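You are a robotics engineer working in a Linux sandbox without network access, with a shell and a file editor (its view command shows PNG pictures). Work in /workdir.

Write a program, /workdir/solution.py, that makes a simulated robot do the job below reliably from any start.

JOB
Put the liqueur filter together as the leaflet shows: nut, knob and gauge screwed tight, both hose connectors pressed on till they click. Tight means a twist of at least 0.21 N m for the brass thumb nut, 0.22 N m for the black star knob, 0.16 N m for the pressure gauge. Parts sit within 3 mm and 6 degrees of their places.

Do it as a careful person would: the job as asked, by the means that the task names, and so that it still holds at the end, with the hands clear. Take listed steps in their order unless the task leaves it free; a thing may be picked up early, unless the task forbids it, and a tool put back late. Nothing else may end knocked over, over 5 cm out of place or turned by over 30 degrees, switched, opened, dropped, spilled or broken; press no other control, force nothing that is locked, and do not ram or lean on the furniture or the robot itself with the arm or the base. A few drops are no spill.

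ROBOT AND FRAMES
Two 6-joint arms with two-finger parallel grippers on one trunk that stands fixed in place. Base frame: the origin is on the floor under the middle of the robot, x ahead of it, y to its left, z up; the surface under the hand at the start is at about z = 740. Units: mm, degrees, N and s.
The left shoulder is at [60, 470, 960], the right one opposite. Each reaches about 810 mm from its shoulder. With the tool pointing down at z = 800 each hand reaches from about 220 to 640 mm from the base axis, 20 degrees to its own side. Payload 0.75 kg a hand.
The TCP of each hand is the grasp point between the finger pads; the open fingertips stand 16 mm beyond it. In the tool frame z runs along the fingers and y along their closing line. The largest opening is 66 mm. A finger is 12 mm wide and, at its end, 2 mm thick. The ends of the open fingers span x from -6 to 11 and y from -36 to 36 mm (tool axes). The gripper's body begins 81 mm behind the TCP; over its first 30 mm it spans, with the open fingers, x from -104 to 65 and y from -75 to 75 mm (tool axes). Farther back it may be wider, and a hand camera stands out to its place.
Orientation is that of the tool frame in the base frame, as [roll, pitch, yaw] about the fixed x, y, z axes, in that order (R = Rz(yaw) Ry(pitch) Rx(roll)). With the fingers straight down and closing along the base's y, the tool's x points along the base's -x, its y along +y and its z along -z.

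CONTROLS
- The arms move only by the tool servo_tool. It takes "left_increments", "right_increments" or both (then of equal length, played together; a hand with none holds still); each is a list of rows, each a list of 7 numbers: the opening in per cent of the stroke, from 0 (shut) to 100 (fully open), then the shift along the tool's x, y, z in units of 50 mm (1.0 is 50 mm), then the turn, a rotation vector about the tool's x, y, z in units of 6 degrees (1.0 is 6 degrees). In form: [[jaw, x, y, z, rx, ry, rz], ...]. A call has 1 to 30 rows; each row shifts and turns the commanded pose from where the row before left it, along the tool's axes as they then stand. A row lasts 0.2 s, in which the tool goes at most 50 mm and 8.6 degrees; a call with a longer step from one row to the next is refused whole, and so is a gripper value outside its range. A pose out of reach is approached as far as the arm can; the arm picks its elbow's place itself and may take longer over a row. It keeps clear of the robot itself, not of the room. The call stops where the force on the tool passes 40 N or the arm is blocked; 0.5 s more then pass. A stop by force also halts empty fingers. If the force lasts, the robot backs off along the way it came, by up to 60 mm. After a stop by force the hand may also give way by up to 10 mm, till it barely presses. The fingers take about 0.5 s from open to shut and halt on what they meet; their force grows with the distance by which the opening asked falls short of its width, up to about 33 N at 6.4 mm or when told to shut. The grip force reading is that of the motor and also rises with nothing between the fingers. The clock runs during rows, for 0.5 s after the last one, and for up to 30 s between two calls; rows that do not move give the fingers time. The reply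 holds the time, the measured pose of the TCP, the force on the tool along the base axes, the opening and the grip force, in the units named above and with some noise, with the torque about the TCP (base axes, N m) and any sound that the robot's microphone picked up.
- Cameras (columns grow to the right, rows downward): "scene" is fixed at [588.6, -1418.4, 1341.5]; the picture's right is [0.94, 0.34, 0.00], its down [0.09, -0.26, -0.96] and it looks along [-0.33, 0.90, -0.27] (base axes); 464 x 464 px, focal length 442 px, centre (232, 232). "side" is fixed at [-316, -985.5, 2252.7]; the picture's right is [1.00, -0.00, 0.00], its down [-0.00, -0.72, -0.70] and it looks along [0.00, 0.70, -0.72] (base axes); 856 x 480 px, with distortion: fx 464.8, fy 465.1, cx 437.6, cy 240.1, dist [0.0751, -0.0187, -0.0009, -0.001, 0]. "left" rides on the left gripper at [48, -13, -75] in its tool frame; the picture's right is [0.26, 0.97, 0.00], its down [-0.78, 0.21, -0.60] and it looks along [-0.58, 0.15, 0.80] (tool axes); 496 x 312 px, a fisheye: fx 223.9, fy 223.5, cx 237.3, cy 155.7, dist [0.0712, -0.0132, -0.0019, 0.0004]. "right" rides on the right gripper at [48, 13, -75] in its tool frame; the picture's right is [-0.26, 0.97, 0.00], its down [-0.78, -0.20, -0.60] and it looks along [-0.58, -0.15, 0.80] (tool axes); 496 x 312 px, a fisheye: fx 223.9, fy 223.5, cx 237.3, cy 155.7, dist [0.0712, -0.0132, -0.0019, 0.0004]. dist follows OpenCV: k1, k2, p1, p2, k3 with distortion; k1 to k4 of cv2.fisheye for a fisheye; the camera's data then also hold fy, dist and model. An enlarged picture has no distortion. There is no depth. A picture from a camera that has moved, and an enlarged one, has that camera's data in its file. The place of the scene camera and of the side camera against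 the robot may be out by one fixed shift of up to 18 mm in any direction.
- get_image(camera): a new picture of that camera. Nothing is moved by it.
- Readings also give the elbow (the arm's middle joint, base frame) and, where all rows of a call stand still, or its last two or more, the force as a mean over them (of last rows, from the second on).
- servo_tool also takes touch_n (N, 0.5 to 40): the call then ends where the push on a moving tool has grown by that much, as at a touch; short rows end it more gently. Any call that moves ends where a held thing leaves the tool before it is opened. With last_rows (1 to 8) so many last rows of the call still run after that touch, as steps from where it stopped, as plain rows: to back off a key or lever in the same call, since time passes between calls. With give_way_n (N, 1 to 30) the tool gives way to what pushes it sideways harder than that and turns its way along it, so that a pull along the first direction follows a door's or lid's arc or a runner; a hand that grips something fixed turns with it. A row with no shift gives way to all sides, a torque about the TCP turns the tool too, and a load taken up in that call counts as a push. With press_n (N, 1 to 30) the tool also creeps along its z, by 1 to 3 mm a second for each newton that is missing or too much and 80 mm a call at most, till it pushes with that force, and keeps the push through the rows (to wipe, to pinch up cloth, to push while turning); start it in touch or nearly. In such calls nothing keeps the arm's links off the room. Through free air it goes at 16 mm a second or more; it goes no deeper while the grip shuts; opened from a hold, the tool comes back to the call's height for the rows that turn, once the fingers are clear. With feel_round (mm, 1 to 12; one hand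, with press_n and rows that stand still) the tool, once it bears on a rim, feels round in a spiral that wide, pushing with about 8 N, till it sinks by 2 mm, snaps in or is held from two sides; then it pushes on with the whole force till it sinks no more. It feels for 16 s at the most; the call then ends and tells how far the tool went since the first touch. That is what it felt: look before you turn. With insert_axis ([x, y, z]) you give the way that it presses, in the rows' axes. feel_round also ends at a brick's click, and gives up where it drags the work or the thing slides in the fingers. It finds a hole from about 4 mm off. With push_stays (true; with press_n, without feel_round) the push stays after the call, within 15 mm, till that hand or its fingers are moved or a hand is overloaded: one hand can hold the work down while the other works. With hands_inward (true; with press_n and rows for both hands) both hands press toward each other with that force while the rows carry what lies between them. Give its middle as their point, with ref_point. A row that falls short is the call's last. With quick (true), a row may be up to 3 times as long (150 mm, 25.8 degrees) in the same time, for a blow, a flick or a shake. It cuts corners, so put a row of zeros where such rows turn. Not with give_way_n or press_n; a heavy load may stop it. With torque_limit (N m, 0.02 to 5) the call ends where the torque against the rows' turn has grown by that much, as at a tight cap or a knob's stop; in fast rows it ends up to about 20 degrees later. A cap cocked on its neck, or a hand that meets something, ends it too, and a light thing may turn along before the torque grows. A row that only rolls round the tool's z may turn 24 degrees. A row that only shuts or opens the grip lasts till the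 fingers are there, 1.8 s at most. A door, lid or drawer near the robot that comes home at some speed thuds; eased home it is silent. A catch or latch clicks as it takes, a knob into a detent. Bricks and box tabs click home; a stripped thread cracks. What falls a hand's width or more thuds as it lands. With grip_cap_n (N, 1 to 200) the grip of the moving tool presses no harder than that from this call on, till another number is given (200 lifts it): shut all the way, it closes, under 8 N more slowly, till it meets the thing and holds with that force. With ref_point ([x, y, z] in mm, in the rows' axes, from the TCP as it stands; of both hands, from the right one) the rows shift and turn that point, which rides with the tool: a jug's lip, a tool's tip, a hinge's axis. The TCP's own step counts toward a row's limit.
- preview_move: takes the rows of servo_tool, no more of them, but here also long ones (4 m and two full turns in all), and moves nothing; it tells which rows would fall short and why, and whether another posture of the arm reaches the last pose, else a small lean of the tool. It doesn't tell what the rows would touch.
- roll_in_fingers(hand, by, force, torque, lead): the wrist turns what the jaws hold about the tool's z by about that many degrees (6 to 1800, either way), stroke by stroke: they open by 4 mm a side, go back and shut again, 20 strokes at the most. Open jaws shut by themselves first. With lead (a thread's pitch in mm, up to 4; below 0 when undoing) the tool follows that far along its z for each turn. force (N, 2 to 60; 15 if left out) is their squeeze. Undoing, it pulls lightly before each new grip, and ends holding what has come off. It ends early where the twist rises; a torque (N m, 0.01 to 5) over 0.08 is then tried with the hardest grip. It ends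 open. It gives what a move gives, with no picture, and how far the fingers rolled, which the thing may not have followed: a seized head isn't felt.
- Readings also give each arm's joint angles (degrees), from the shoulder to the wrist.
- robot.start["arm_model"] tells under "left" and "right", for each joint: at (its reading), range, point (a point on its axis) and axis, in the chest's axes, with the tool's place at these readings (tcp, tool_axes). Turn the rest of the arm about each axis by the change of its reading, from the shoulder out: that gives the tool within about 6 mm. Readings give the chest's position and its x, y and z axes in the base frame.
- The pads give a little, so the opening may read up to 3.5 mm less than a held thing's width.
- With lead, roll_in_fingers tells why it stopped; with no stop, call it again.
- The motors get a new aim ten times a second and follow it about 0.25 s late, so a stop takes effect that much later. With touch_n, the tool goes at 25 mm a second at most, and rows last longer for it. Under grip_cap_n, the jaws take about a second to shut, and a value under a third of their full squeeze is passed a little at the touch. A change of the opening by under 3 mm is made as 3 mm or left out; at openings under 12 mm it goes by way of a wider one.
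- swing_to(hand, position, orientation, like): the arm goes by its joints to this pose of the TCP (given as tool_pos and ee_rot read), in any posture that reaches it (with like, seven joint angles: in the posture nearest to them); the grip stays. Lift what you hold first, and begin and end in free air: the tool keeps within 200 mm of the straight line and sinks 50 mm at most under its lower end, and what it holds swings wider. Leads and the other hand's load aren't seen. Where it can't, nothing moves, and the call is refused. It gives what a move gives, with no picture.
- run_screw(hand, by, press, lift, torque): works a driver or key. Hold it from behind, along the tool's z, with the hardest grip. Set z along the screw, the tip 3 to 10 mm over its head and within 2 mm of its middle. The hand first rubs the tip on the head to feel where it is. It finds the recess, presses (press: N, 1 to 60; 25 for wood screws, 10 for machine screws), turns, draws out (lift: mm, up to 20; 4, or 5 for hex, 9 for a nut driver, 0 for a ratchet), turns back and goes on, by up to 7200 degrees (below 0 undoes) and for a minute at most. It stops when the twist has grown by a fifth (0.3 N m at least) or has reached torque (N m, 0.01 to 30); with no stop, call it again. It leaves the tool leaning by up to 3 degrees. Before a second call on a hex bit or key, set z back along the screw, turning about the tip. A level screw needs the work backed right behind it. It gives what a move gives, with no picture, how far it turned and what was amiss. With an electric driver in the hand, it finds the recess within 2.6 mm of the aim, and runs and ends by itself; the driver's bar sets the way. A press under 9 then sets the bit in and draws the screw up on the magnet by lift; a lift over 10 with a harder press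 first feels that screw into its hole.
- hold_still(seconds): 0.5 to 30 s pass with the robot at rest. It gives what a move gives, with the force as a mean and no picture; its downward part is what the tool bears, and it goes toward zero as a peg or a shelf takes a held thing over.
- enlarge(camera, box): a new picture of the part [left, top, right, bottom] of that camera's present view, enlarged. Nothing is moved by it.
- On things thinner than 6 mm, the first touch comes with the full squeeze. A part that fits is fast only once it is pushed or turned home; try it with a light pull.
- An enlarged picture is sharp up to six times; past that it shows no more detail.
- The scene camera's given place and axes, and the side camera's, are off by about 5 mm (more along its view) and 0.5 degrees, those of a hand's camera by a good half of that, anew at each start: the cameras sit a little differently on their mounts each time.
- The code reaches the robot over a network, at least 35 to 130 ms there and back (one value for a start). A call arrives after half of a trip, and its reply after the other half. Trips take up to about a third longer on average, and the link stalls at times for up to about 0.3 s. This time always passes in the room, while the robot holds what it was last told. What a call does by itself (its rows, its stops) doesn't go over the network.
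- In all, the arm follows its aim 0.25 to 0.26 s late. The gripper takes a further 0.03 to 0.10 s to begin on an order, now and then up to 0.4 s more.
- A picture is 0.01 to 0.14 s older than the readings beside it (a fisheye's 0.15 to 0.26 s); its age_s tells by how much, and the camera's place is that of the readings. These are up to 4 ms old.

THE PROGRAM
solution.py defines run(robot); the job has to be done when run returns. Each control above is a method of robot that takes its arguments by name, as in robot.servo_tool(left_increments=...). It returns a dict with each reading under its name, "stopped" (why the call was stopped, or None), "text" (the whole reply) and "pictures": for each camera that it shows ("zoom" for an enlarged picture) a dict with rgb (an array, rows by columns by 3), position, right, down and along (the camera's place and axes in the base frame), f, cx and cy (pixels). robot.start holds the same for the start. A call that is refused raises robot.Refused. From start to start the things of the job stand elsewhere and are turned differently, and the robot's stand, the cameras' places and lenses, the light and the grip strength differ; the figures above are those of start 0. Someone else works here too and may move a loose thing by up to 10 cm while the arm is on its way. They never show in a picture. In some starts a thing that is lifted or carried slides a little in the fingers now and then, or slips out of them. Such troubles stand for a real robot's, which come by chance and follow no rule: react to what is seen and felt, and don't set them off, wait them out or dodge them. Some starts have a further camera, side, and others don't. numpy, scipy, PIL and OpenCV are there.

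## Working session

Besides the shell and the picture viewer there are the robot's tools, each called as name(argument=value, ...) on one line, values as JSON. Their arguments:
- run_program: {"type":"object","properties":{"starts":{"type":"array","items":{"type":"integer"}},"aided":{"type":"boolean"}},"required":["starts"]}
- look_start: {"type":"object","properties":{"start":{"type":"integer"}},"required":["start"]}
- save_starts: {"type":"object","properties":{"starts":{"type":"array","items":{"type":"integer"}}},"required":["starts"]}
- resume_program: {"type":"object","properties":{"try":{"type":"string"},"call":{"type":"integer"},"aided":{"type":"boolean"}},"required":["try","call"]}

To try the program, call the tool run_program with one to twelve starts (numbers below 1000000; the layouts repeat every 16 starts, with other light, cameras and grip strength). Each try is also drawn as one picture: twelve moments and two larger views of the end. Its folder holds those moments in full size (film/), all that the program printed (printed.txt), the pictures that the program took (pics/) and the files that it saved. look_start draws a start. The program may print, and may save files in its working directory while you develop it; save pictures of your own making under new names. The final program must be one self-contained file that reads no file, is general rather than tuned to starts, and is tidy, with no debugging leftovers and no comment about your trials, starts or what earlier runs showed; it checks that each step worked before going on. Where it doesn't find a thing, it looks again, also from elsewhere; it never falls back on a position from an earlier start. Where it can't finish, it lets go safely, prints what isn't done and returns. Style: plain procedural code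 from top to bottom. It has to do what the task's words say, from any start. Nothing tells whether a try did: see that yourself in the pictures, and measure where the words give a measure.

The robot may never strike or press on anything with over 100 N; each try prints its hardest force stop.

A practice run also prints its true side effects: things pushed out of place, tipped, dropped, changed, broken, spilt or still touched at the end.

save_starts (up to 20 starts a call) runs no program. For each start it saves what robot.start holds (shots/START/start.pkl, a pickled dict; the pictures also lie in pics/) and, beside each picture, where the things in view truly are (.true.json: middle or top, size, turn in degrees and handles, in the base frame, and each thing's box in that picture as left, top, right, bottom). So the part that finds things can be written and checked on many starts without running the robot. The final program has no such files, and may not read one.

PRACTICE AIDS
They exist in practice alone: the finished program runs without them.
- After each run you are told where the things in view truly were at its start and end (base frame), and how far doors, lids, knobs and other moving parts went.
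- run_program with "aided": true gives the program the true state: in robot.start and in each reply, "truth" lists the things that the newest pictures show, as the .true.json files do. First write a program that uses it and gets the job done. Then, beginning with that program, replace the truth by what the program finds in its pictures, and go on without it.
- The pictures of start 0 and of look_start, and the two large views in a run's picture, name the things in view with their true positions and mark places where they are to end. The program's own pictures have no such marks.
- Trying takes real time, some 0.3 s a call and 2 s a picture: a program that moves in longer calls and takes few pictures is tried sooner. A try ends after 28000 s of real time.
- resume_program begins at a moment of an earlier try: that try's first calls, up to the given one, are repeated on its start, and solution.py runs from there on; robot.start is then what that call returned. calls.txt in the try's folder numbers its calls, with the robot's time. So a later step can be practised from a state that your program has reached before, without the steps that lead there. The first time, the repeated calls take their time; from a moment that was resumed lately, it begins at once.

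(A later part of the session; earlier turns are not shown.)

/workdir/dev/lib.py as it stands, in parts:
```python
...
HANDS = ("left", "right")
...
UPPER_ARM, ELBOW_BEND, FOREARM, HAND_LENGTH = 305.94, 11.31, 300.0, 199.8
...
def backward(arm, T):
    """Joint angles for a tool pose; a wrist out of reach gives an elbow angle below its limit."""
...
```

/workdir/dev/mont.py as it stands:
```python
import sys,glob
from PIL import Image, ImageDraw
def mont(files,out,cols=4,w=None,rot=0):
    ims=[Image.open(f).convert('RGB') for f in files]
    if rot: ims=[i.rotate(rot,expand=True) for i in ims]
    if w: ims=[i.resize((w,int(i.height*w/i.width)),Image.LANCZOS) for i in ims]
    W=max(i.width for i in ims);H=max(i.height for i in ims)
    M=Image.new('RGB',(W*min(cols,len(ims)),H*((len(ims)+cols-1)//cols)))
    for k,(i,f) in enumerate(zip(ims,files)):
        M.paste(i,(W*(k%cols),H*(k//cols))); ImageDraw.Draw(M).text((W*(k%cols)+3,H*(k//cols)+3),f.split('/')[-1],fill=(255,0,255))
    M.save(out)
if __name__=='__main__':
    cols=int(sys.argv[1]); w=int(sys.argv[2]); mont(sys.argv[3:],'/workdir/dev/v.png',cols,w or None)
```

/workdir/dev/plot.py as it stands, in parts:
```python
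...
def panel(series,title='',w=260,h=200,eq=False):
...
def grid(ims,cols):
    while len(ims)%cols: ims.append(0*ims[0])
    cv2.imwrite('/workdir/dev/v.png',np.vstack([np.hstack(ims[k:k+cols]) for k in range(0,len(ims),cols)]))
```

```bash
cd /workdir; sed -n 110,232p runs/037_start153/log.txt | grep -v "^  " | cut -c1-200; ls runs/037_start153 | head -70
```

```text
BASE (array([419.7,  75.2, 739.6]), np.float64(-93.1), array([0., 0.])) ([418.0, 73.0, 819.0], -93.0)
PIN red seal ring m0.66 s0.75 (array([1.4, 2. , 3.8]), np.float64(5.6)) err[0.9 1.4 0.8] tilt 5.6/6 true on base [ 0.8  3.  33. ]
BASE (array([420.1,  74.9, 740.8]), np.float64(-93.1), array([-0.,  0.])) ([418.0, 73.0, 819.0], -93.0)
PIN red seal ring m0.43 s0.53 (array([1.4, 2. , 1.7]), np.float64(5.6)) err[ 1.3  1.1 -1.3] tilt 5.6/6 true on base [ 0.8  3.  33. ]
BASE (array([421.5,  75.7, 741.1]), np.float64(-93.2), array([-0., -0.])) ([418.0, 73.0, 819.0], -93.0)
PIN red seal ring m0.33 s0.41 (array([-0. ,  0.3,  4.4]), np.float64(2.7)) err[0.9 3.8 1.4] tilt 2.7/6 true on base [ 0.8  3.  33. ]
TROUBLE it was not found find_again<take<deliver
BASE (array([419.8,  75.3, 739.7]), np.float64(-93.1), array([0., 0.])) ([418.0, 73.0, 819.0], -93.0)
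PIN red seal ring m0.65 s0.76 (array([1.4, 2. , 3.5]), np.float64(5.5)) err[1.  1.5 0.4] tilt 5.5/6 true on base [ 0.8  3.  33. ]
BASE (array([420.2,  75.2, 740.1]), np.float64(-93.0), array([-0.,  0.])) ([418.0, 73.0, 819.0], -93.0)
PIN red seal ring m0.33 s0.42 (array([0.3, 0. , 4. ]), np.float64(0.4)) err[-0.7  2.9  1. ] tilt 0.4/6 true on base [ 0.8  3.  33. ]
BASE (array([420.5,  74.8, 740. ]), np.float64(-93.1), array([ 0., -0.])) ([418.0, 73.0, 819.0], -93.0)
PIN red seal ring m0.50 s0.58 (array([1.1, 1.8, 2.2]), np.float64(5.5)) err[ 1.5  1.3 -0.8] tilt 5.5/6 true on base [ 0.8  3.  33. ]
TROUBLE it was not found find_again<take<deliver
BASE (array([420. ,  75. , 739.7]), np.float64(-93.1), array([0., 0.])) ([418.0, 73.0, 819.0], -93.0)
PIN red seal ring m0.67 s0.76 (array([1.3, 2. , 3.5]), np.float64(5.6)) err[1.1 1.3 0.5] tilt 5.6/6 true on base [ 0.8  3.  33. ]
BASE (array([419.8,  75.1, 740.5]), np.float64(-93.1), array([-0.,  0.])) ([418.0, 73.0, 819.0], -93.0)
PIN red seal ring m0.43 s0.53 (array([1.3, 2. , 1.6]), np.float64(5.6)) err[ 1.   1.3 -1.4] tilt 5.6/6 true on base [ 0.8  3.  33. ]
BASE (array([419.8,  76.1, 739.1]), np.float64(-93.3), array([ 0., -0.])) ([418.0, 73.0, 819.0], -93.0)
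PIN red seal ring m0.60 s0.70 (array([0.2, 1.4, 2.3]), np.float64(6.0)) err[ 0.5  3.6 -0.7] tilt 6.0/6 true on base [ 0.8  3.  33. ]
TROUBLE it was not found find_again<take<deliver
BASE (array([420. ,  74.9, 739.7]), np.float64(-93.2), array([0., 0.])) ([418.0, 73.0, 819.0], -93.0)
PIN red seal ring m0.67 s0.75 (array([1.2, 1.8, 3.6]), np.float64(5.6)) err[1.  1.3 0.5] tilt 5.6/6 true on base [ 0.8  3.  33. ]
BASE (array([420.1,  75.1, 740.6]), np.float64(-93.0), array([-0.,  0.])) ([418.0, 73.0, 819.0], -93.0)
PIN red seal ring m0.44 s0.53 (array([1.5, 1.9, 1.5]), np.float64(5.3)) err[ 1.1  1.2 -1.6] tilt 5.3/6 true on base [ 0.8  3.  33. ]
BASE (array([420.5,  74.9, 740.2]), np.float64(-93.3), array([-0., -0.])) ([418.0, 73.0, 819.0], -93.0)
PIN red seal ring m0.48 s0.57 (array([0.9, 1.5, 2.5]), np.float64(3.8)) err[ 1.2  1.8 -0.6] tilt 3.8/6 true on base [ 0.8  3.  33. ]
BASE (array([420.5,  74.9, 740.3]), np.float64(-93.2), array([-0., -0.])) ([418.0, 73.0, 819.0], -93.0)
PIN red seal ring m0.47 s0.56 (array([0.9, 1.5, 2.3]), np.float64(3.5)) err[ 1.1  1.7 -0.7] tilt 3.5/6 true on base [ 0.8  3.  33. ]
NUDGE [0.53 0.85 0.  ]
TRUE red seal ring [-0.1  1.  26. ] tilt 0 yaw -43.0 base [418.0, 73.0, 819.0] -93.0
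BASE (array([420.1,  74.7, 739.9]), np.float64(-92.7), array([-0.,  0.])) ([418.0, 73.0, 819.0], -93.0)
PIN red seal ring m0.43 s0.49 (array([ 1.3,  0.2, -1.1]), np.float64(0.6)) err[ 1.2  0.4 -1.1] tilt 0.6/0 true on base [-0.1  1.  30. ]
BASE (array([420.1,  75.1, 739.8]), np.float64(-92.7), array([-0.,  0.])) ([418.0, 73.0, 819.0], -93.0)
PIN red seal ring m0.25 s0.35 None 
BASE (array([419.7,  74.7, 739.7]), np.float64(-93.2), array([0., 0.])) ([418.0, 73.0, 819.0], -93.0)
PIN red seal ring m0.61 s0.73 (array([0.7, 0.3, 0.9]), np.float64(1.2)) err[1.1 1.  0.9] tilt 1.2/0 true on base [-0.1  1.  30. ]
TRUE red seal ring [-0.1  1.  26. ] tilt 0 yaw -43.0 base [418.0, 73.0, 819.0] -93.0
DONE 0 red seal ring 537
STATE 1 call 411
PLAN blue spacer disc left lean 0.0 z8.0 open 64 cost 2.8 stop None
LOOK blue spacer disc m0.55 s0.78 moved[-0.3  0.1 -3.2] err[ 0.3  2.3 -3.2] tilt 1.1/0 true on base [-317.6  -15.6   14. ]
calls.txt
film
film.png
log.txt
o0092_look.jpg
o0092_look.p
o0094_look.jpg
o0094_look.p
o0100_hand.jpg
o0100_hand.p
o0103_base.jpg
o0103_base.p
o0105_hand.jpg
o0105_hand.p
o0117_base.jpg
o0117_base.p
o0118_pin.jpg
o0118_pin.p
o0128_base.jpg
o0128_base.p
o0129_pin.jpg
o0129_pin.p
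o0139_base.jpg
o0139_base.p
o0140_pin.jpg
o0140_pin.p
o0152_base.jpg
o0152_base.p
o0153_pin.jpg
o0153_pin.p
o0167_base.jpg
o0167_base.p
o0168_pin.jpg
o0168_pin.p
o0170_base.jpg
o0170_base.p
o0171_pin.jpg
o0171_pin.p
o0173_base.jpg
o0173_base.p
o0174_pin.jpg
o0174_pin.p
o0223_base.jpg
o0223_base.p
o0224_pin.jpg
o0224_pin.p
o0226_base.jpg
o0226_base.p
o0227_pin.jpg
o0227_pin.p
o0229_base.jpg
o0229_base.p
o0230_pin.jpg
o0230_pin.p
o0276_base.jpg
o0276_base.p
o0277_pin.jpg
o0277_pin.p
o0279_base.jpg
o0279_base.p
o0280_pin.jpg
o0280_pin.p
o0282_base.jpg
o0282_base.p
o0283_pin.jpg
o0283_pin.p
o0329_base.jpg
o0329_base.p
o0330_pin.jpg
o0330_pin.p
```

```bash
cd /workdir; sed -n 205,219p runs/037_start153/log.txt | cut -c1-200; grep -h -B8 -A1 "^NUDGE" runs/03[0-5]*/log.txt | grep -E "NUDGE|TRUE|r1[0-9] T|r[0-9] T.*" | grep -E -B2 -A1 "NUDGE" | cut -c1-150 | head -60
```

```text
  387 508s l travel<look_down_on<sightings_of r14 T[  0.6   2.4 185.6] F[-3.  3. -1.] Tz-0.01 w65.5  
BASE (array([420.5,  74.9, 740.2]), np.float64(-93.3), array([-0., -0.])) ([418.0, 73.0, 819.0], -93.0)
PIN red seal ring m0.48 s0.57 (array([0.9, 1.5, 2.5]), np.float64(3.8)) err[ 1.2  1.8 -0.6] tilt 3.8/6 true on base [ 0.8  3.  33. ]
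BASE (array([420.5,  74.9, 740.3]), np.float64(-93.2), array([-0., -0.])) ([418.0, 73.0, 819.0], -93.0)
PIN red seal ring m0.47 s0.56 (array([0.9, 1.5, 2.3]), np.float64(3.5)) err[ 1.1  1.7 -0.7] tilt 3.5/6 true on base [ 0.8  3.  33. ]
  393 513s l travel<park<take_turn r19 T[-414.9 -155.6  270.7] F[ 2. -0.  1.] Tz0.05 w65.5  
  394 517s r travel<nudge<seat_ring r21 T[26.7 30.  90.1] F[-3. -4.  1.] Tz-0.02 w0.0  
  395 520s r glide<nudge<seat_ring r10 T[32.9 38.5 44.4] F[-1. -1.  1.] Tz0.01 w0.0  
  396 521s r settle<nudge<seat_ring r3 T[32.3 39.4 44.4] F[ 4.  4. -1.] Tz-0.01 w0.0  
  397 522s r settle<nudge<seat_ring r3 T[31.8 36.6 46.9] F[ 4.  3. -2.] Tz0.00 w0.0  
  398 525s r glide<nudge<seat_ring r10 T[27.2 24.6 43.6] F[ 4.  4. -2.] Tz0.01 w0.0  
  399 527s r glide<nudge<seat_ring r8 T[30.3 34.1 89.6] F[ 0.  0. -2.] Tz0.01 w0.0  
NUDGE [0.53 0.85 0.  ]
TRUE red seal ring [-0.1  1.  26. ] tilt 0 yaw -43.0 base [418.0, 73.0, 819.0] -93.0
BASE (array([420.1,  74.7, 739.9]), np.float64(-92.7), array([-0.,  0.])) ([418.0, 73.0, 819.0], -93.0)
```

```bash
cd /workdir; python3 dev/mont.py 3 420 runs/037_start153/o0118_pin.jpg runs/037_start153/o0129_pin.jpg runs/037_start153/o0140_pin.jpg runs/037_start153/o0171_pin.jpg runs/037_start153/o0174_pin.jpg runs/037_start153/o0230_pin.jpg
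```

```text
(no output)
```

View /workdir/dev/v.png

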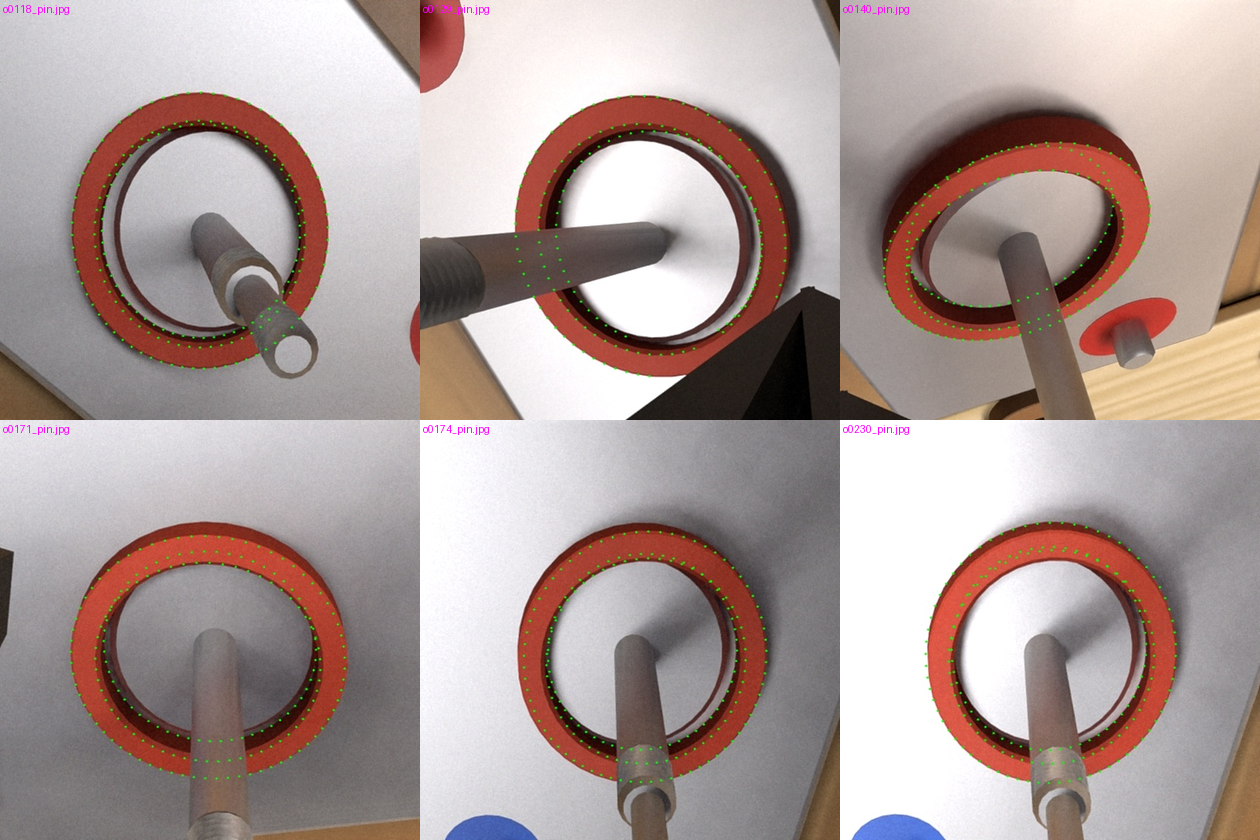

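```bash
cd /workdir; sed -n 362,425p runs/037_start147/log.txt | cut -c1-230
```

```text
  431 660s r travel<hover<set_on r12 P[-51.2  10.6 200.5] F[-3. -4. -2.] Tz-0.06 w30.6  
BASE (array([472.8, -57.4, 739.3]), np.float64(11.5), array([-0.,  0.])) ([469.0, -63.0, 819.0], 11.0)
  433 662s r travel<hover<set_on r5 P[  3.7  -3.5 170.8] F[-5. -4. -2.] Tz0.05 w30.6  
HAND True m0.34 s0.69 G[ 2.4  0.2 14.7] ax[-0.17  0.   -0.98] err[ 4.3  5.9 -1.8] tilt 0.3/0 true on base [  3.4  -3.7 179. ]
  435 663s r glide<line_up<put_on r4 P[ -1.1   2.8 166.8] F[ 5.  5. -0.] Tz0.03 w30.6  
  436 664s r steer<line_up<put_on r2 P[  0.3  -0.1 166.8] F[5. 5. 0.] Tz-0.01 w30.6  
  437 666s r creep<line_up<put_on r4 P[ -0.2  -0.4 162.7] F[ 6.  5. -1.] Tz-0.02 w30.6  
  438 667s r creep<line_up<put_on r3 P[ -0.7  -0.7 158.4] F[5. 5. 0.] Tz-0.02 w30.6  
  439 670s r glide<lower<slide_down r15 P[ -0.9   1.7 132.1] F[0. 1. 0.] Tz-0.05 w30.6  
  440 672s r creep<line_up<thread_on r5 P[ -1.7   1.1 126.9] F[1. 1. 1.] Tz-0.03 w30.6  
  441 674s r creep<line_up<thread_on r5 P[ -1.8   1.  119.8] F[-1. -1.  1.] Tz-0.04 w30.6  
  442 675s r steer<line_up<thread_on r2 P[ -0.1   0.1 118.4] F[1. 0. 0.] Tz-0.02 w30.6  
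  443 677s r creep<thread_on<put_on r10 P[ -0.3  -0.3 109.3] F[1. 1. 1.] Tz-0.04 w30.6  
  444 679s r glide<lower<slide_down r6 P[ -0.2  -0.5 109.3] F[-1. -1. -2.] Tz0.01 w30.6  
PUT True 110.0 drop 4
TRUE brass thumb nut [ -1.2  -0.8 111.5] tilt 1 yaw 45.0 base [469.0, -63.0, 819.0] 11.0
  446 680s r set_jaw<let_go<set_on r3 T[ -2.8  -0.1 130.4] F[-3. -3. -0.] Tz0.02 w40.7  
  447 682s r glide<rise<let_go r6 T[ -4.2  -2.5 191.1] F[-0. -0. -2.] Tz0.06 w40.7  
STATE on8 call 447
TURN right 0 222.0 558.0
  448 684s r travel<reach_round<screw r7 T[  4.6   5.8 163. ] F[-3. -3.  0.] Tz-0.04 w47.6  
BASE (array([472. , -57.6, 739.4]), np.float64(11.3), array([-0.,  0.])) ([469.0, -63.0, 819.0], 11.0)
  450 686s r glide<reach_round<screw r4 T[  8.7   5.3 161.9] F[5. 6. 0.] Tz-0.04 w47.6  
PIN brass thumb nut m0.53 s0.72 (array([1.3, 0.4, 2.8]), np.float64(0.7)) err[ 4.2  6.1 -2.7] tilt 0.7/0 true on base [  0.   0. 114.]
  452 689s r glide<reach_round<screw r12 T[  9.2   5.2 142. ] F[1. 1. 1.] Tz0.02 w47.6  
  453 691s r set_jaw<screw<fit_in r3 T[  8.8   5.8 140.3] F[-1. -1.  1.] Tz0.01 w40.7  
  454 694s r turn<screw<fit_in r11 T[ -9.8  13.1 130.9] F[-16. -12.   5.] Tz0.45 w40.9  
  455 695s r settle<screw<fit_in r3 T[-10.1  12.7 131. ] F[-16.  -8.   8.] Tz0.47 w40.7  
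  456 696s r settle<screw<fit_in r3 T[ -9.7  12.8 131.1] F[-20. -10.   8.] Tz0.52 w40.5  
  457 697s r settle<screw<fit_in r3 T[ -3.1  11.2 129.6] F[-13.  -0.   5.] Tz0.32 w39.8  
  458 698s r settle<screw<fit_in r3 T[  7.9  -3.8 128.6] F[-4. -4. -0.] Tz-0.01 w40.7  
  459 700s r set_jaw<screw<fit_in r3 T[  0.8  -1.1 128.2] F[-7. -5.  2.] Tz0.03 w0.0  
TROUBLE it isn't between the fingers check_grip<screw<fit_in
  460 701s r bear<relax<free_hands r5 T[  0.7  -1.2 128.1] F[-2. -2.  5.] Tz0.03 w0.0  
  461 703s r bear<relax<free_hands r5 T[  0.6  -0.9 133. ] F[-3. -3. -0.] Tz0.02 w0.0  
  462 704s r bear<relax<free_hands r4 T[  0.3  -1.4 131.9] F[1. 1. 0.] Tz0.04 w0.0  
  463 706s r set_jaw<free_hands r3 T[  0.2  -1.5 129.8] F[2. 2. 0.] Tz-0.00 w9.9  
  464 707s r glide<leave<free_hands r5 T[  0.7   0.5 167.1] F[-2. -2.  0.] Tz0.01 w9.9  
  465 708s r travel<look_down_on<find_base r19 T[  3.1   0.3 175.5] F[-1. -1. -0.] Tz-0.05 w9.9 right hand out of reach, approached as far as the arm can 
TROUBLE the arm was stopped on its way travel<look_down_on<find_base
  466 710s r glide<leave<free_hands r7 T[-21.3 -16.1 238.4] F[6. 5. 2.] Tz0.00 w9.9  
  467 715s r travel<look_down_on<find_base r17 T[-57.7 -69.9 368.2] F[4. 4. 2.] Tz-0.06 w9.9  
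  468 717s r set_jaw<look_down_on<find_base r3 T[-56.6 -69.3 366.2] F[1. 1. 1.] Tz0.00 w66.0  
  470 719s r travel<look_down_on<sightings_of r7 T[-35.8 -16.5 256.1] F[0. 1. 1.] Tz0.04 w66.0  
BASE (array([495.2, -48.8, 739.2]), np.float64(13.5), array([0., 0.])) ([491.0, -54.0, 819.0], 13.0)
PIN brass thumb nut m0.57 s0.76 (array([0.3, 0.6, 2.6]), np.float64(0.8)) err[ 4.2  5.8 -2.9] tilt 0.8/0 true on base [  0.   0. 114.]
TURN right 8 342.0 438.0
  473 724s r travel<reach_round<screw r16 T[ -9.3  -2.8 186.5] F[-5. -5. -1.] Tz-0.06 w48.1  
BASE (array([494.3, -48.4, 740.9]), np.float64(13.9), array([-0.01,  0.  ])) ([491.0, -54.0, 819.0], 13.0)
  475 726s r glide<reach_round<screw r5 T[ -3.6  -2.8 148.1] F[-0.  0.  1.] Tz0.06 w48.1  
PIN brass thumb nut m0.56 s0.76 (array([1. , 0.4, 2.9]), np.float64(0.5)) err[ 4.2  6.3 -2.6] tilt 0.5/0 true on base [  0.   0. 114.]
  477 728s r glide<reach_round<screw r6 T[  0.1  -0.9 124.1] F[-5. -4. -0.] Tz0.02 w48.1  
  478 729s r set_jaw<screw<fit_in r3 T[  0.6  -0.6 123.3] F[-5. -5. -0.] Tz0.00 w40.9  
  479 731s r turn<screw<fit_in r7 T[  1.1  -1.4 123.4] F[-6. -6.  1.] Tz0.04 w40.9  
  480 732s r set_jaw<screw<fit_in r3 T[  1.5  -1.4 123.4] F[-6. -5.  0.] Tz-0.01 w30.1  
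  481 733s r weigh<screw<fit_in r1 T[  1.1  -1.7 123.3] F[ 1.  0. 10.] Tz0.04 w30.1  
  482 740s r turn<screw<fit_in r17 T[ -0.3   1.2 122.7] F[-5. -6.  5.] Tz-0.00 w30.1  
TWIST 0.05 q6 0.01 hand -3.8 T [ 0.26 -0.08  0.04] F [-5.4 -5.5  4.9] 
  483 741s r weigh<screw<fit_in r1 T[ -0.3   1.4 122.7] F[-5. -6. -1.] Tz-0.05 w30.1  
  484 743s r set_jaw<screw<fit_in r3 T[ -1.5   0.5 123.3] F[-5. -4. -1.] Tz-0.02 w41.2  
  485 746s r turn<screw<fit_in r13 T[  1.3  -3.3 123.4] F[-5. -4. -1.] Tz0.03 w41.2  
  486 747s r steer<settle<screw r2 T[  1.4  -0.8 123.3] F[-3. -3.  1.] Tz-0.00 w41.2  
  487 748s r set_jaw<screw<fit_in r3 T[  1.3  -0.6 123.2] F[-4. -3.  1.] Tz0.03 w30.6  
  488 749s r weigh<screw<fit_in r1 T[  1.3  -0.8 123.3] F[-4. -3.  4.] Tz0.07 w30.6  
```

```bash
cd /workdir; sed -n 445,456p runs/037_start147/calls.txt | cut -c1-300; cd dev; cat off.py; python3 - <<'E'
from off import *
d,n=pickle.load(open('../runs/037_start147/state_on8.pkl','rb'))
r=d['reply']; print(r['text'])
a=d['arms'][1]; print(a.q,a.fix,a.bias,a.friction); print(backward(a,a.aim))
E
```

```text
445 679.3 s enlarge
446 680.5 s servo_tool
447 682.3 s servo_tool
448 684.5 s servo_tool
449 684.6 s enlarge
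450 686.1 s servo_tool
451 686.2 s enlarge
452 689.3 s servo_tool
453 690.7 s servo_tool
454 693.5 s servo_tool
455 694.7 s servo_tool
456 696.0 s servo_tool
import pickle,sys,numpy as np,cv2
import lib
from lib import *
np.set_printoptions(suppress=True,precision=2,linewidth=200)
def restore(arms):
    S.arms=[Bag(**a) for a in arms]; S.stack=0.; S.bell_on=False
def unslim(d):
    p=Bag(**d); p.tone=None; p.arm=[a for a in S.arms if a.name==d['arm']][0]
    p.soft=16*np.sqrt(cv2.GaussianBlur(p.rgb.astype(np.float32),(0,0),0.8)+6); p.covered=finger_mask(p); return p
def big(p,s=2,gain=1): return cv2.resize(np.clip(p.rgb*float(gain),0,255).astype(np.uint8),None,fx=s,fy=s,interpolation=cv2.INTER_CUBIC)
def dots(im,uv,s=2,col=(0,255,0),r=1.):
    for u in np.atleast_2d(uv):
        if abs(u).max()<5000: cv2.circle(im,(int((u[0]*s-.5)*16),int((u[1]*s-.5)*16)),int(r*16),col,-1,cv2.LINE_AA,4)
def show(ims,cols=3,f='/workdir/dev/v.png'):
    H=max(i.shape[0] for i in ims); W=max(i.shape[1] for i in ims); M=np.zeros((H*((len(ims)+cols-1)//cols),W*min(cols,len(ims)),3),np.uint8)
    for k,i in enumerate(ims): M[H*(k//cols):H*(k//cols)+i.shape[0],W*(k%cols):W*(k%cols)+i.shape[1]]=i
    cv2.imwrite(f,M[...,::-1])
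def load_state(path):
    d,n=pickle.load(open('/workdir/runs/'+path,'rb')); vars(S).update(d)
def kept(f):
    d=pickle.load(open(f,'rb')); p=Bag(**d); p.tone=None; a=[a for a in S.arms if a.name==d['arm']][0] if hasattr(S,'arms') else Bag(name=d['arm'],side=1 if d['arm']=='left' else -1,tint=np.ones(3))
    p.arm=Bag(**dict(vars(a),fix=d['fix'],mount=d['mount']))
    lib.touch_up(p) if hasattr(lib,'touch_up') else None
    if not hasattr(p,'soft'): p.soft=16*np.sqrt(cv2.GaussianBlur(p.rgb.astype(np.float32),(0,0),0.8)+6); p.covered=finger_mask(p)
    return p
def load_sv(path):
    D=pickle.load(open(path,'rb')); S.arms=[Bag(**a) for a in D['arms']]; S.stack=0.; S.bell_on=False; S.base=D['base']; S.boards=[]; S.parts=list_parts()
    for a in S.arms:
        if not hasattr(a,'seat'): a.seat=np.zeros(3)
    return D
def crop(p,T,part,size=230,r=42,col=(0,255,0),gain=1.):
    c=middle_of(part,T); r=max(r,part.kind.bulk[-1][1]*.65); uv=pixels(p,c); h=r*p.f/carry(inverse(p.T),c)[2]; s=size/(2*h)
    M=np.array([[s,0,-(uv[0]-h)*s+(s-1)/2],[0,s,-(uv[1]-h)*s+(s-1)/2]]); im=cv2.warpAffine(np.clip(p.rgb*gain,0,255).astype(np.uint8),M,(size,size),flags=cv2.INTER_CUBIC)
    if col: dots(im,(outline(p,part.kind.shape,T)[1]-uv+h)*s,1,col,.8)
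    return im
def true_pose(D,part,k=0):
    B=[t for t in D['truth'].values() if t['name']=='filter base'][0]; M=S.base@inverse(base_pose(*B['centre'][:2],B['yaw']))
    t=[t for t in D['truth'].values() if t['name']==part.name][k]
    return upright(carry(M,t['centre'])-UP*part.kind.bulk[-1][1]/2),t.get('tilt',0)
def load_o(f):
    d=pickle.load(open(f,'rb')); a=Bag(**d['arm']); S.arms=[a]; S.base=d['base']; S.boards=d['boards']; S.stack=d['stack']; S.bell_on=d['bell']; S.parts=list_parts()
    for p,T in zip(S.parts,d['parts']): p.T=T
    p=unslim(dict(d['pic'],rgb=cv2.imdecode(d['pic']['rgb'],1)))
    return p,d
def which(d):
    if d['held']: return S.parts[d['held'][0]]
    return min([p for p in S.parts if p.T is not None],key=lambda p:length(middle_of(p)-middle_of(p,d['T'])))
import json,glob as _g
from PIL import Image
def pic_of(run,n):
    f=_g.glob(f'/workdir/runs/{run}/pics/{n:03d}_*.json'); f=[x for x in f if 'true' not in x][0]
    d=json.load(open(f)); d['rgb']=np.array(Image.open(f.replace('.json','.png')).convert('RGB')); return d
def survey_pics(run):
    names=sorted(_g.glob(f'/workdir/runs/{run}/pics/*.png')); ns=[int(f.split('/')[-1].split('_')[0]) for f in names]
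    z=[n for n,f in zip(ns,names) if 'zoom' in f]
    k0=next(k for k in range(len(z)-19) if all(z[k+2*j+1]==z[k+2*j]+1 for j in range(10)) and ns.index(z[k+19])-ns.index(z[k])==19)
    P=[]
    for k,n in enumerate(z[k0:k0+20]):
        a=S.arms[k<10]; a.width=66.; P.append(develop(a,pic_of(run,n)))
    return P
def survey_pics(run):
    names=sorted(_g.glob(f'/workdir/runs/{run}/pics/*.png'),key=lambda f:int(f.split('/')[-1].split('_')[0])); ns=[int(f.split('/')[-1].split('_')[0]) for f in names]
    z=[n for n,f in zip(ns,names) if 'zoom' in f]
    def lookout(n): return abs(json.load(open(f'/workdir/runs/{run}/pics/{n:03d}_zoom.json'))['position'][2]-1050)<25
    k0=next(k for k in range(len(z)-19) if all(z[k+2*j+1]==z[k+2*j]+1 and lookout(z[k+2*j]) for j in range(10)))
    P=[]
    for k,n in enumerate(z[k0:k0+20]):
        a=S.arms[k<10]; a.width=66.; P.append(develop(a,pic_of(run,n)))
    return P
_ls,_lv,_lo=load_state,load_sv,load_o
def _fill():
    for a in S.arms:
        vars(a).setdefault('gain',1.0); vars(a).setdefault('friction',FRICTION)
        if getattr(a,'open_view',None) is not None: a.open_view.tone=None
def load_state(p): _ls(p); _fill()
def load_sv(p): D=_lv(p); _fill(); return D
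def load_o(f): r=_lo(f); _fill(); return r
t: 682.3
left_tool_pos: [284.3, 492.5, 1006.3]
left_ee_rot: [-177.5, 5.9, -179.1]
left_force: [0.5, 0.2, 0.3]
left_mean force: [-0.22, -0.29, 1.04]
left_wrist_torque: [0.03, 0.03, -0.03]
left_width: 52.9
left_gripper_force: 0.1
left_joint angles: [-8.6, -28.4, 0.0, 127.5, 3.3, 75.5, -8.5]
left_elbow: [-29.8, 456.8, 1252.0]
right_tool_pos: [468.1, -73.3, 930.1]
right_ee_rot: [-178.1, 7.9, -171.8]
right_force: [-0.5, -0.3, -2.0]
right_mean force: [-0.14, -0.05, -1.62]
right_wrist_torque: [0.02, -0.05, -0.06]
right_width: 40.7
right_gripper_force: 0.1
right_joint angles: [46.4, 44.1, 0.0, 47.1, -6.4, 83.9, 38.7]
right_elbow: [233.0, -288.2, 1134.0]
right joints allow a turn about the tool's z of: [130.0, -210.0]
chest position: [0.0, 0.0, 959.9]
chest axes: [[1.0, 0.0, 0.0], [0.0, 1.0, 0.0], [0.0, 0.0, 1.0]]
[46.42 43.92 47.32 -6.41 83.76 38.77] [ 0.94  0.1  -0.14 -0.53 -2.63  3.35 -2.85  1.58  0.28  0.26 -0.07 -0.23] [ 0.29 -2.14  2.93 -0.02 -1.64 -0.01] [0.2  0.65 0.46 0.12 0.1  0.3 ]
[46.52 41.13 49.79 -6.32 82.21 38.46]
```

```bash
cd /workdir/dev; python3 - <<'E'
from off import *
import glob
for run in ['037_start147','037_start150','037_start153']:
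  L=[]
  for f in glob.glob(f'../runs/{run}/state_*.pkl'):
    d,n=pickle.load(open(f,'rb')); L.append((n,f.split('_')[-1],d))
  print(run)
  for n,f,d in sorted(L,key=lambda x:x[0]):
    print(n,f,*[ (a.bias.round(1)) for a in d['arms']], d['busy'].name[0], d['busy'].q.round())
E
```

```text
037_start147
91 0.pkl [ 0.4  0.2 -0.1 -0.9  0.2  0.3] [ 1.1  0.5 -1.  -1.3  0.7  1.5] l [ 25. -21. 127.  -1.  67.  25.]
117 on0.pkl [-0.1 -0.5 -0.2 -0.1 -0.2  0. ] [ 1.1  0.5 -1.  -1.3  0.7  1.5] l [ 46.  44.  57.  34.  53. 121.]
126 1.pkl [ 0.9 -0.3 -0.3 -1.4  0.2  1. ] [-0.2 -0.4  0.2 -0.1 -0.4  0.2] r [33. 35. 72. 23. 63. 59.]
163 on1.pkl [ 0.  -1.9  1.8 -0.2 -1.2 -0.3] [ 0.7  0.2 -0.3 -1.1  0.5  1.1] l [ 50.  50.  43.   8.  58. -14.]
169 2.pkl [ 0.9 -0.  -0.6 -1.2  0.5  1. ] [-0.  -0.5  0.2 -0.1 -0.4  0.3] r [32. 35. 72. 23. 64. 59.]
197 on2.pkl [-0.1 -1.4  1.1 -0.1 -0.9 -0.3] [ 1.4  0.4 -0.4 -1.3  0.4  1.8] l [52. 49. 43.  2. 57. -4.]
203 3.pkl [ 0.8  0.5 -0.7 -1.3  0.3  1.2] [-0.1 -0.2 -0.7 -0.2  0.4  0.3] r [33. 34. 72. 23. 65. 60.]
234 on3.pkl [-0.1 -1.1  0.5 -0.3 -0.6 -0.1] [ 1.4  0.2 -0.2 -1.1  0.4  1.4] l [52. 49. 44. -0. 58.  3.]
240 4.pkl [ 0.7  0.3 -0.3 -1.5  0.1  1. ] [-0.1 -0.4  0.  -0.3 -0.3  0.3] r [33. 33. 70. 23. 67. 61.]
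297 on4.pkl [ 0.1 -0.5  0.3  0.  -1.6 -0.2] [ 0.1  0.1 -0.3 -1.2  0.6  0. ] l [51. 39. 69.  5. 27. -5.]
303 5.pkl [ 0.5 -0.1  0.7 -0.8 -1.1  0.4] [-0.3 -2.2  3.6 -0.2 -1.8 -0.4] r [41. 42. 48.  2. 87. 79.]
333 on5.pkl [ 0.1 -1.   1.2  0.2 -2.1 -0.3] [ 0.1 -0.5 -0.1 -1.3  0.9 -0. ] l [52. 48. 45.  1. 57.  2.]
339 6.pkl [ 0.7  0.7  1.  -1.1 -1.6  0.7] [-0.  -2.4  4.  -0.1 -2.3 -0.6] r [37. 47. 40. 11. 89. 41.]
373 on6.pkl [ 0.1 -1.2  1.1  0.2 -1.5 -0.4] [-0.3 -0.4  0.2 -1.4  0.5 -0.5] l [ 48.  51.  40.  15.  61. 150.]
377 7.pkl [ 0.1 -1.2  1.1  0.2 -1.5 -0.4] [-0.3 -0.4  0.2 -1.4  0.5 -0.5] l [ 48.  51.  40.  15.  61. 150.]
413 on7.pkl [ 0.  -1.8  3.  -0.  -2.2  0.5] [-0.3 -0.4  0.2 -1.4  0.5 -0.5] l [  57.   53.   36.  -16.   65. -145.]
417 8.pkl [ 0.  -1.8  3.  -0.  -2.2  0.5] [-0.3 -0.4  0.2 -1.4  0.5 -0.5] l [  57.   53.   36.  -16.   65. -145.]
447 on8.pkl [ 0.4  0.   0.9 -0.9 -1.2  0.7] [ 0.3 -2.1  2.9 -0.  -1.6 -0. ] r [46. 44. 47. -6. 84. 39.]
858 9.pkl [ 0.4  0.   0.9 -0.9 -1.2  0.7] [-0.1  0.5 -1.8 -0.1  0.9  1.2] r [ 43.  52.  36.   1.  89. -10.]
891 on9.pkl [ 0.4  0.   0.9 -0.9 -1.2  0.7] [ 0.2  1.  -2.1 -0.1  0.7  0.9] r [43. 41. 36.  1. 87. -3.]
896 10.pkl [ 0.4  0.   0.9 -0.9 -1.2  0.7] [ 0.2  0.5 -0.9 -0.4  0.7  1.3] r [38. 41. 44.  5. 87. 42.]
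922 on10.pkl [ 0.4  0.   0.9 -0.9 -1.2  0.7] [ 0.1  0.5 -2.  -0.4  0.9  1.3] r [ 41.  47.  39.   6.  84. -27.]
1120 11.pkl [ 0.4  0.   0.9 -0.9 -1.2  0.7] [ 0.4 -0.1 -1.8 -0.4  1.1  1.1] r [ 43.  44.  41.   2.  83. -10.]
1166 on11.pkl [ 0.  -0.8  1.2  0.4 -0.5 -0.4] [ 1.8 -0.9  0.8 -1.5  0.7  3.3] l [ 39.  63.  31.  20.  61. -40.]
1898 12.pkl [-0.2  0.4 -0.9  0.3  0.7 -0.7] [ 1.7 -1.3  1.6 -1.6  0.   3.2] l [45. 38. 74.  4. 44. -6.]
1924 on12.pkl [ 0.7  2.6 -1.9 -1.3  0.2  0.1] [ 0.   0.  -0.3 -0.   0.1 -0.3] r [ 62.  45.  80. -53.  74. 118.]
1945 13.pkl [ 0.7  2.6 -1.9 -1.3  0.2  0.1] [ 0.1  0.1 -0.5 -0.2  0.1  0.3] r [44. 29. 88. -1. 57.  6.]
1971 on13.pkl [ 0.7  2.6 -1.9 -1.3  0.2  0.1] [ 0.  -0.3 -0.  -0.2  0.   0.2] r [ 29.  63.  42.  50.  71. -93.]
2005 14.pkl [-0.1 -0.5  0.5  0.7 -0.2 -1.2] [ 1.6  1.6 -1.  -1.3  0.1  1.8] l [ 45.  49.  50.   5.  58. 112.]
037_start150
91 0.pkl [ 0.2  0.4 -0.3 -0.7  0.1  0. ] [ 0.6  0.2 -0.6 -1.1  0.4  0.7] l [ 24. -21. 128.  -4.  67.  25.]
115 on0.pkl [ 0.1 -0.9  0.   0.3 -0.2  0.2] [ 0.6  0.2 -0.6 -1.1  0.4  0.7] l [ 69.  45.  58. -46.  67. -98.]
124 1.pkl [ 0.5  0.3 -0.3 -1.   0.2  1. ] [-0.3 -0.7  0.5  0.  -0.4  0. ] r [42. 32. 78. 22. 56. 59.]
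159 on1.pkl [-0.  -1.9  2.1  0.1 -1.4  0.1] [ 0.5  0.2 -0.5 -1.2  0.5  0.8] l [ 54.  47.  42.   4.  82. -30.]
163 2.pkl [-0.  -1.9  2.1  0.1 -1.4  0.1] [ 0.5  0.2 -0.5 -1.2  0.5  0.8] l [ 54.  47.  42.   4.  82. -30.]
189 on2.pkl [ 0.3 -2.   2.3  0.1 -1.3  0.1] [ 0.5  0.2 -0.5 -1.2  0.5  0.8] l [ 54.  46.  44.   1.  80. -16.]
193 3.pkl [ 0.3 -2.   2.3  0.1 -1.3  0.1] [ 0.5  0.2 -0.5 -1.2  0.5  0.8] l [ 54.  46.  44.   1.  80. -16.]
227 on3.pkl [ 0.   0.2 -0.9  0.1  0.6  0. ] [ 0.5  0.2 -0.5 -1.2  0.5  0.8] l [ 53.  47.  45.   5.  81. -37.]
231 4.pkl [ 0.   0.2 -0.9  0.1  0.6  0. ] [ 0.5  0.2 -0.5 -1.2  0.5  0.8] l [ 53.  47.  45.   5.  81. -37.]
265 on4.pkl [ 0.  -0.9  0.9 -0.  -1.   0.1] [ 0.5  0.2 -0.5 -1.2  0.5  0.8] l [ 53.  48.  43.   6.  83. -40.]
269 5.pkl [ 0.  -0.9  0.9 -0.  -1.   0.1] [ 0.5  0.2 -0.5 -1.2  0.5  0.8] l [ 53.  48.  43.   6.  83. -40.]
306 on5.pkl [ 0.  -0.7  0.6  0.  -1.2 -0.1] [ 0.5  0.2 -0.5 -1.2  0.5  0.8] l [ 54.  48.  43.   3.  83. -22.]
310 6.pkl [ 0.  -0.7  0.6  0.  -1.2 -0.1] [ 0.5  0.2 -0.5 -1.2  0.5  0.8] l [ 54.  48.  43.   3.  83. -22.]
344 on6.pkl [ 0.   0.  -1.3 -0.1  0.5 -0.1] [ 0.5  0.2 -0.5 -1.2  0.5  0.8] l [  58.   49.   40.   -8.   86. -133.]
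353 7.pkl [ 1.4 -0.2 -0.9 -1.8  0.8  1.6] [-0.1 -1.   1.2  0.3 -0.6  0.1] r [48. 31. 66. 15. 72. 66.]
387 on7.pkl [-0.  -0.7  0.3  0.  -0.7  0.4] [ 0.  -0.2 -0.1 -1.2  0.5  0.2] l [56. 48. 41. -5. 84. 23.]
391 8.pkl [-0.  -0.7  0.3  0.  -0.7  0.4] [ 0.  -0.2 -0.1 -1.2  0.5  0.2] l [56. 48. 41. -5. 84. 23.]
419 on8.pkl [ 1.3 -0.   0.3 -1.4 -0.7  1.4] [ 0.4 -1.7  1.9 -0.3 -1.   0.4] r [56. 38. 58. -7. 73. 32.]
534 9.pkl [ 1.3 -0.   0.3 -1.4 -0.7  1.4] [ 0.3 -0.1 -0.5  0.1  0.2  0.3] r [ 54.  47.  41.  -2.  90. 118.]
562 on9.pkl [ 1.3 -0.   0.3 -1.4 -0.7  1.4] [-0.1  0.8 -2.6  0.2  1.1 -1.3] r [ 76.  48.  60. -75.  90. -70.]
566 10.pkl [ 1.3 -0.   0.3 -1.4 -0.7  1.4] [-0.1  0.8 -2.6  0.2  1.1 -1.3] r [ 76.  48.  60. -75.  90. -70.]
588 on10.pkl [ 1.3 -0.   0.3 -1.4 -0.7  1.4] [-0.1  0.3 -0.8  0.   0.4  0.8] r [ 54.  44.  43.   1.  87. -25.]
683 11.pkl [ 1.3 -0.   0.3 -1.4 -0.7  1.4] [-0.1  0.6 -1.8 -0.   1.3  1.1] r [ 54.  53.  22.  -1. 103. 103.]
711 on11.pkl [ 1.3 -0.   0.3 -1.4 -0.7  1.4] [ 0.  -0.6  0.   0.2 -0.6 -1. ] r [ 38.  60.  45.  47.  69. -91.]
1127 12.pkl [-0.2  0.2 -0.9  0.   1.  -0.3] [ 1.1  0.4 -0.1 -2.  -0.1  1.8] l [ 41.  38.  75.  20.  52. -54.]
1157 on12.pkl [ 1.2  2.5 -2.  -1.7  0.5  0.8] [ 0.  -0.2 -0.1 -0.1  0.2  0.2] r [ 76.  57.  59. -50.  92. 124.]
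1179 13.pkl [ 1.2  2.5 -2.  -1.7  0.5  0.8] [ 0.3 -0.  -0.2 -0.6  0.   0.8] r [ 62.  30.  85. -10.  57.  50.]
1221 on13.pkl [ 1.2  2.5 -2.  -1.7  0.5  0.8] [ 0.6 -2.3  0.2  2.2  0.  -0.4] r [  30.   59.   58.   60.   72. -116.]
1245 14.pkl [ 1.2  2.5 -2.  -1.7  0.5  0.8] [ 0.8 -2.5 -0.2  1.7 -0.3 -0.3] r [ 42.  48.  54.  19.  68. -68.]
037_start153
90 0.pkl [ 1.   0.4 -0.6 -0.9  0.4  1.1] [ 1.5  0.4 -0.8 -1.3  0.3  1.6] l [ 24. -21. 128.  -2.  67.  25.]
113 on0.pkl [-0.2 -1.   1.  -0.  -0.6 -0.7] [ 1.5  0.4 -0.8 -1.3  0.3  1.6] l [33. 43. 58. 38. 94. 70.]
411 1.pkl [-0.4 -0.6  0.9 -0.3 -0.8 -0.4] [ 1.2  0.3 -0.4 -1.5  0.   1.5] l [44. 49. 43.  8. 94. 70.]
438 on1.pkl [-0.  -0.5  0.8  0.  -1.  -0.2] [ 1.2  0.3 -0.4 -1.5  0.   1.5] l [ 47.  37.  59.   2.  82. -15.]
442 2.pkl [-0.  -0.5  0.8  0.  -1.  -0.2] [ 1.2  0.3 -0.4 -1.5  0.   1.5] l [ 47.  37.  59.   2.  82. -15.]
475 on2.pkl [ 0.  -0.4  0.3  0.  -0.3 -0.7] [ 1.2  0.3 -0.4 -1.5  0.   1.5] l [ 47.  38.  59.   2.  83. -41.]
479 3.pkl [ 0.  -0.4  0.3  0.  -0.3 -0.7] [ 1.2  0.3 -0.4 -1.5  0.   1.5] l [ 47.  38.  59.   2.  83. -41.]
509 on3.pkl [ 0.   0.1 -0.2 -0.  -0.4  0. ] [ 1.2  0.3 -0.4 -1.5  0.   1.5] l [ 47.  40.  55.   2.  87. -57.]
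513 4.pkl [ 0.   0.1 -0.2 -0.  -0.4  0. ] [ 1.2  0.3 -0.4 -1.5  0.   1.5] l [ 47.  40.  55.   2.  87. -57.]
547 on4.pkl [ 0.1 -0.5  0.5 -0.1 -0.6 -0.4] [ 1.2  0.3 -0.4 -1.5  0.   1.5] l [47. 38. 58.  0. 84. 35.]
551 5.pkl [ 0.1 -0.5  0.5 -0.1 -0.6 -0.4] [ 1.2  0.3 -0.4 -1.5  0.   1.5] l [47. 38. 58.  0. 84. 35.]
581 on5.pkl [-0.1  0.3 -0.5  0.2 -0.1 -0.5] [ 1.2  0.3 -0.4 -1.5  0.   1.5] l [ 41.  25.  84.  22.  54. -50.]
585 6.pkl [-0.1  0.3 -0.5  0.2 -0.1 -0.5] [ 1.2  0.3 -0.4 -1.5  0.   1.5] l [ 41.  25.  84.  22.  54. -50.]
618 on6.pkl [ 0.  -0.2 -0.6  0.  -0.  -0.1] [ 1.2  0.3 -0.4 -1.5  0.   1.5] l [47. 39. 57.  2. 85. 57.]
622 7.pkl [ 0.  -0.2 -0.6  0.  -0.  -0.1] [ 1.2  0.3 -0.4 -1.5  0.   1.5] l [47. 39. 57.  2. 85. 57.]
653 on7.pkl [-0.1 -0.8  0.4 -0.1 -0.6 -0.4] [ 1.2  0.3 -0.4 -1.5  0.   1.5] l [47. 39. 57.  1. 84.  4.]
657 8.pkl [-0.1 -0.8  0.4 -0.1 -0.6 -0.4] [ 1.2  0.3 -0.4 -1.5  0.   1.5] l [47. 39. 57.  1. 84.  4.]
690 on8.pkl [-0.3 -0.4 -0.1  0.1 -0.3 -0.5] [ 1.2  0.3 -0.4 -1.5  0.   1.5] l [ 52.  31.  71. -12.  70.  57.]
791 9.pkl [ 0.1 -0.5  0.1 -0.  -0.3 -0.5] [ 1.2  0.3 -0.4 -1.5  0.   1.5] l [  47.   39.   55.    1.   86. -108.]
828 on9.pkl [ 0.9  1.2 -1.1 -1.5  0.2  0.9] [ 0.1 -0.1  0.1 -0.2  0.   0.1] r [ 60.  40.  43. -13.  64.  23.]
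834 10.pkl [-0.3  0.3 -1.  -0.1  0.5 -0.7] [ 1.3 -0.1  0.1 -1.8  0.1  2. ] l [44. 34. 59.  7. 83. 66.]
861 on10.pkl [ 0.9  1.5 -1.3 -1.2 -0.1  0.5] [-0.2 -1.4  2.3 -0.1 -1.5  0.2] r [ 55.  48.  38.   4.  69. -10.]
945 11.pkl [ 0.2  0.3 -1.4 -0.1  0.8 -1.2] [-0.  -0.4 -0.2 -1.5  0.7  0.5] l [  47.   39.   48.    1.   94. -102.]
970 on11.pkl [ 0.3  2.9 -2.3 -1.2 -0.5 -1.1] [-0.2 -2.7  4.  -0.3 -2.5  0. ] r [ 49.  56.  39.   4.  75. -30.]
1261 12.pkl [ 1.5  3.2 -2.7 -1.3 -0.6 -0.1] [ 0.2 -0.9  0.5 -0.2 -0.5  0.6] r [ 43.  60.  31.  22.  81. -71.]
1298 on12.pkl [ 1.5  3.2 -2.7 -1.3 -0.6 -0.1] [ 0.  -0.  -0.4 -0.1 -0.1 -0.1] r [  69.   57.   71. -115.   33.  131.]
1326 13.pkl [ 0.2  0.4 -0.8 -0.7  0.2 -1.1] [ 1.5  0.4 -1.5 -1.6  0.1  1.7] l [ 39.  23.  95.  12.  56. -53.]
1354 on13.pkl [ 1.2  2.5 -1.9 -1.4 -0.9  0.1] [ 0.  -0.4  0.3 -0.4 -0.5  0.3] r [ 70.  46.  84. -77.  53. -59.]
1376 14.pkl [ 1.2  2.5 -1.9 -1.4 -0.9  0.1] [ 0.2 -0.7  0.5 -0.3 -0.4  0.3] r [55. 44. 61. -3. 67. 18.]
```

```bash
cd /workdir; ls runs/*/joints.pkl; cd dev; cat plot.py | head -30; cat t_short.py; cat t_fric.py
```

```text
runs/019_start32/joints.pkl
runs/019_start33/joints.pkl
runs/025_start32/joints.pkl
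runs/025_start35/joints.pkl
import numpy as np,cv2
def panel(series,title='',w=260,h=200,eq=False):
    im=np.full((h,w,3),255,np.uint8); X=np.concatenate([np.ravel(s[0]) for s in series]); Y=np.concatenate([np.ravel(s[1]) for s in series])
    x0,x1,y0,y1=X.min(),X.max()+1e-9,Y.min(),Y.max()+1e-9
    f=lambda x,y:(int(30+(x-x0)/(x1-x0)*(w-36)),int(h-16-(y-y0)/(y1-y0)*(h-32)))
    if y0<0<y1: cv2.line(im,f(x0,0),f(x1,0),(200,200,200))
    if x0<0<x1: cv2.line(im,f(0,y0),f(0,y1),(200,200,200))
    for k,s in enumerate(series):
        col=[(200,0,0),(0,0,220),(0,150,0),(150,0,150),(0,150,150),(100,100,0)][k%6]; P=[f(a,b) for a,b in zip(s[0],s[1])]
        if len(s)<3:
            for a,b in zip(P,P[1:]): cv2.line(im,a,b,col,1,cv2.LINE_AA)
        for a in P: cv2.circle(im,a,1,col,-1)
    t=lambda s,p:cv2.putText(im,s,p,0,.33,(0,0,0),1,cv2.LINE_AA)
    t(title,(60,10)); t('%.2f'%y1,(0,22)); t('%.2f'%y0,(0,h-16)); t('%.2f'%x0,(28,h-3)); t('%.2f'%x1,(w-36,h-3)); return im
def grid(ims,cols):
    while len(ims)%cols: ims.append(0*ims[0])
    cv2.imwrite('/workdir/dev/v.png',np.vstack([np.hstack(ims[k:k+cols]) for k in range(0,len(ims),cols)]))
def run(robot):
    globals()['begin']=_begin
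    begin(robot)
    persist(get_ready,lambda:None)
    log('SURVEY',S.reply['t'],[p.name for p in S.parts if p.T is None]); save_state('0'); hooks()
    try:
        for k in (0,1,9,10,11,12,13):
            S.next=k; persist(fit_in,take_stock,S.parts[k])
    except (Trouble,robot.Refused) as e: print('Not done',k,e)
    persist(stand_clear,lambda:None); log('END',S.reply['t'],[a.friction.round(2) for a in S.arms])
def run(robot):
    begin(robot); rng=np.random.default_rng(0); out=[]
    for arm in S.arms:
      for p,lean in (([400,arm.side*200,960],0),([420,arm.side*60,950],25)):
        T=pose(pointing(bearing(np.array(p)-arm.shoulder),lean),p); q0=backward(arm,arm.aim); q1=backward(arm,T)
        send(arm,[forward(arm,q0+(q1-q0)*k/14) for k in range(1,15)])
        q=q1.copy()
        for i in range(36):
            qn=q+rng.normal(0,1,6)*[.25,.6,2.][i%3]*np.array([1,1,1,2,2,2])-.2*(q-q1)
            send(arm,[forward(arm,(q+qn)/2),forward(arm,qn)]+[forward(arm,qn)]*(i%2)); q=qn
            out.append((arm.name,lean,q.copy(),arm.q.copy(),arm.force,arm.torque,S.reply[arm.name+'_joint angles']))
      T=pose(pointing(0,0),[330,arm.side*400,1000]); q1=backward(arm,T); send(arm,[forward(arm,q+(q1-q)*k/14) for k in range(1,15)])
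    pickle.dump(out,open('out.pkl','wb'))
```

```bash
cd /workdir/dev; cat > n1.py <<'E'
from off import *
from plot import *
import glob
d,n=pickle.load(open('../runs/037_start147/state_0.pkl','rb')); A={a.name:a for a in d['arms']}
def reach(q3): return np.sqrt(UPPER_ARM**2+FOREARM**2+2*UPPER_ARM*FOREARM*np.cos(np.radians(q3-ELBOW_BEND)))
ims=[]
for f in sorted(glob.glob('../runs/*/joints.pkl')):
    J=pickle.load(open(f,'rb'))
    for name in HANDS:
        L=[j for j in J if j['arm']==name]
        if len(L)<5: continue
        r=np.array([reach(j['q'][2])-reach(j['aims'][-1][2]) for j in L]); q3=np.array([j['q'][2] for j in L]); st=np.array([bool(j['stop']) for j in L]); r[st]=0
        k=np.arange(len(L))
        ims.append(panel([(k,np.clip(r,-8,8)),(k,(q3-60)/10),(k[st],0*k[st]+7,1)],f[8:20]+name,w=640,h=220))
grid(ims,2)
E
python3 n1.py
```

```text
(no output)
```

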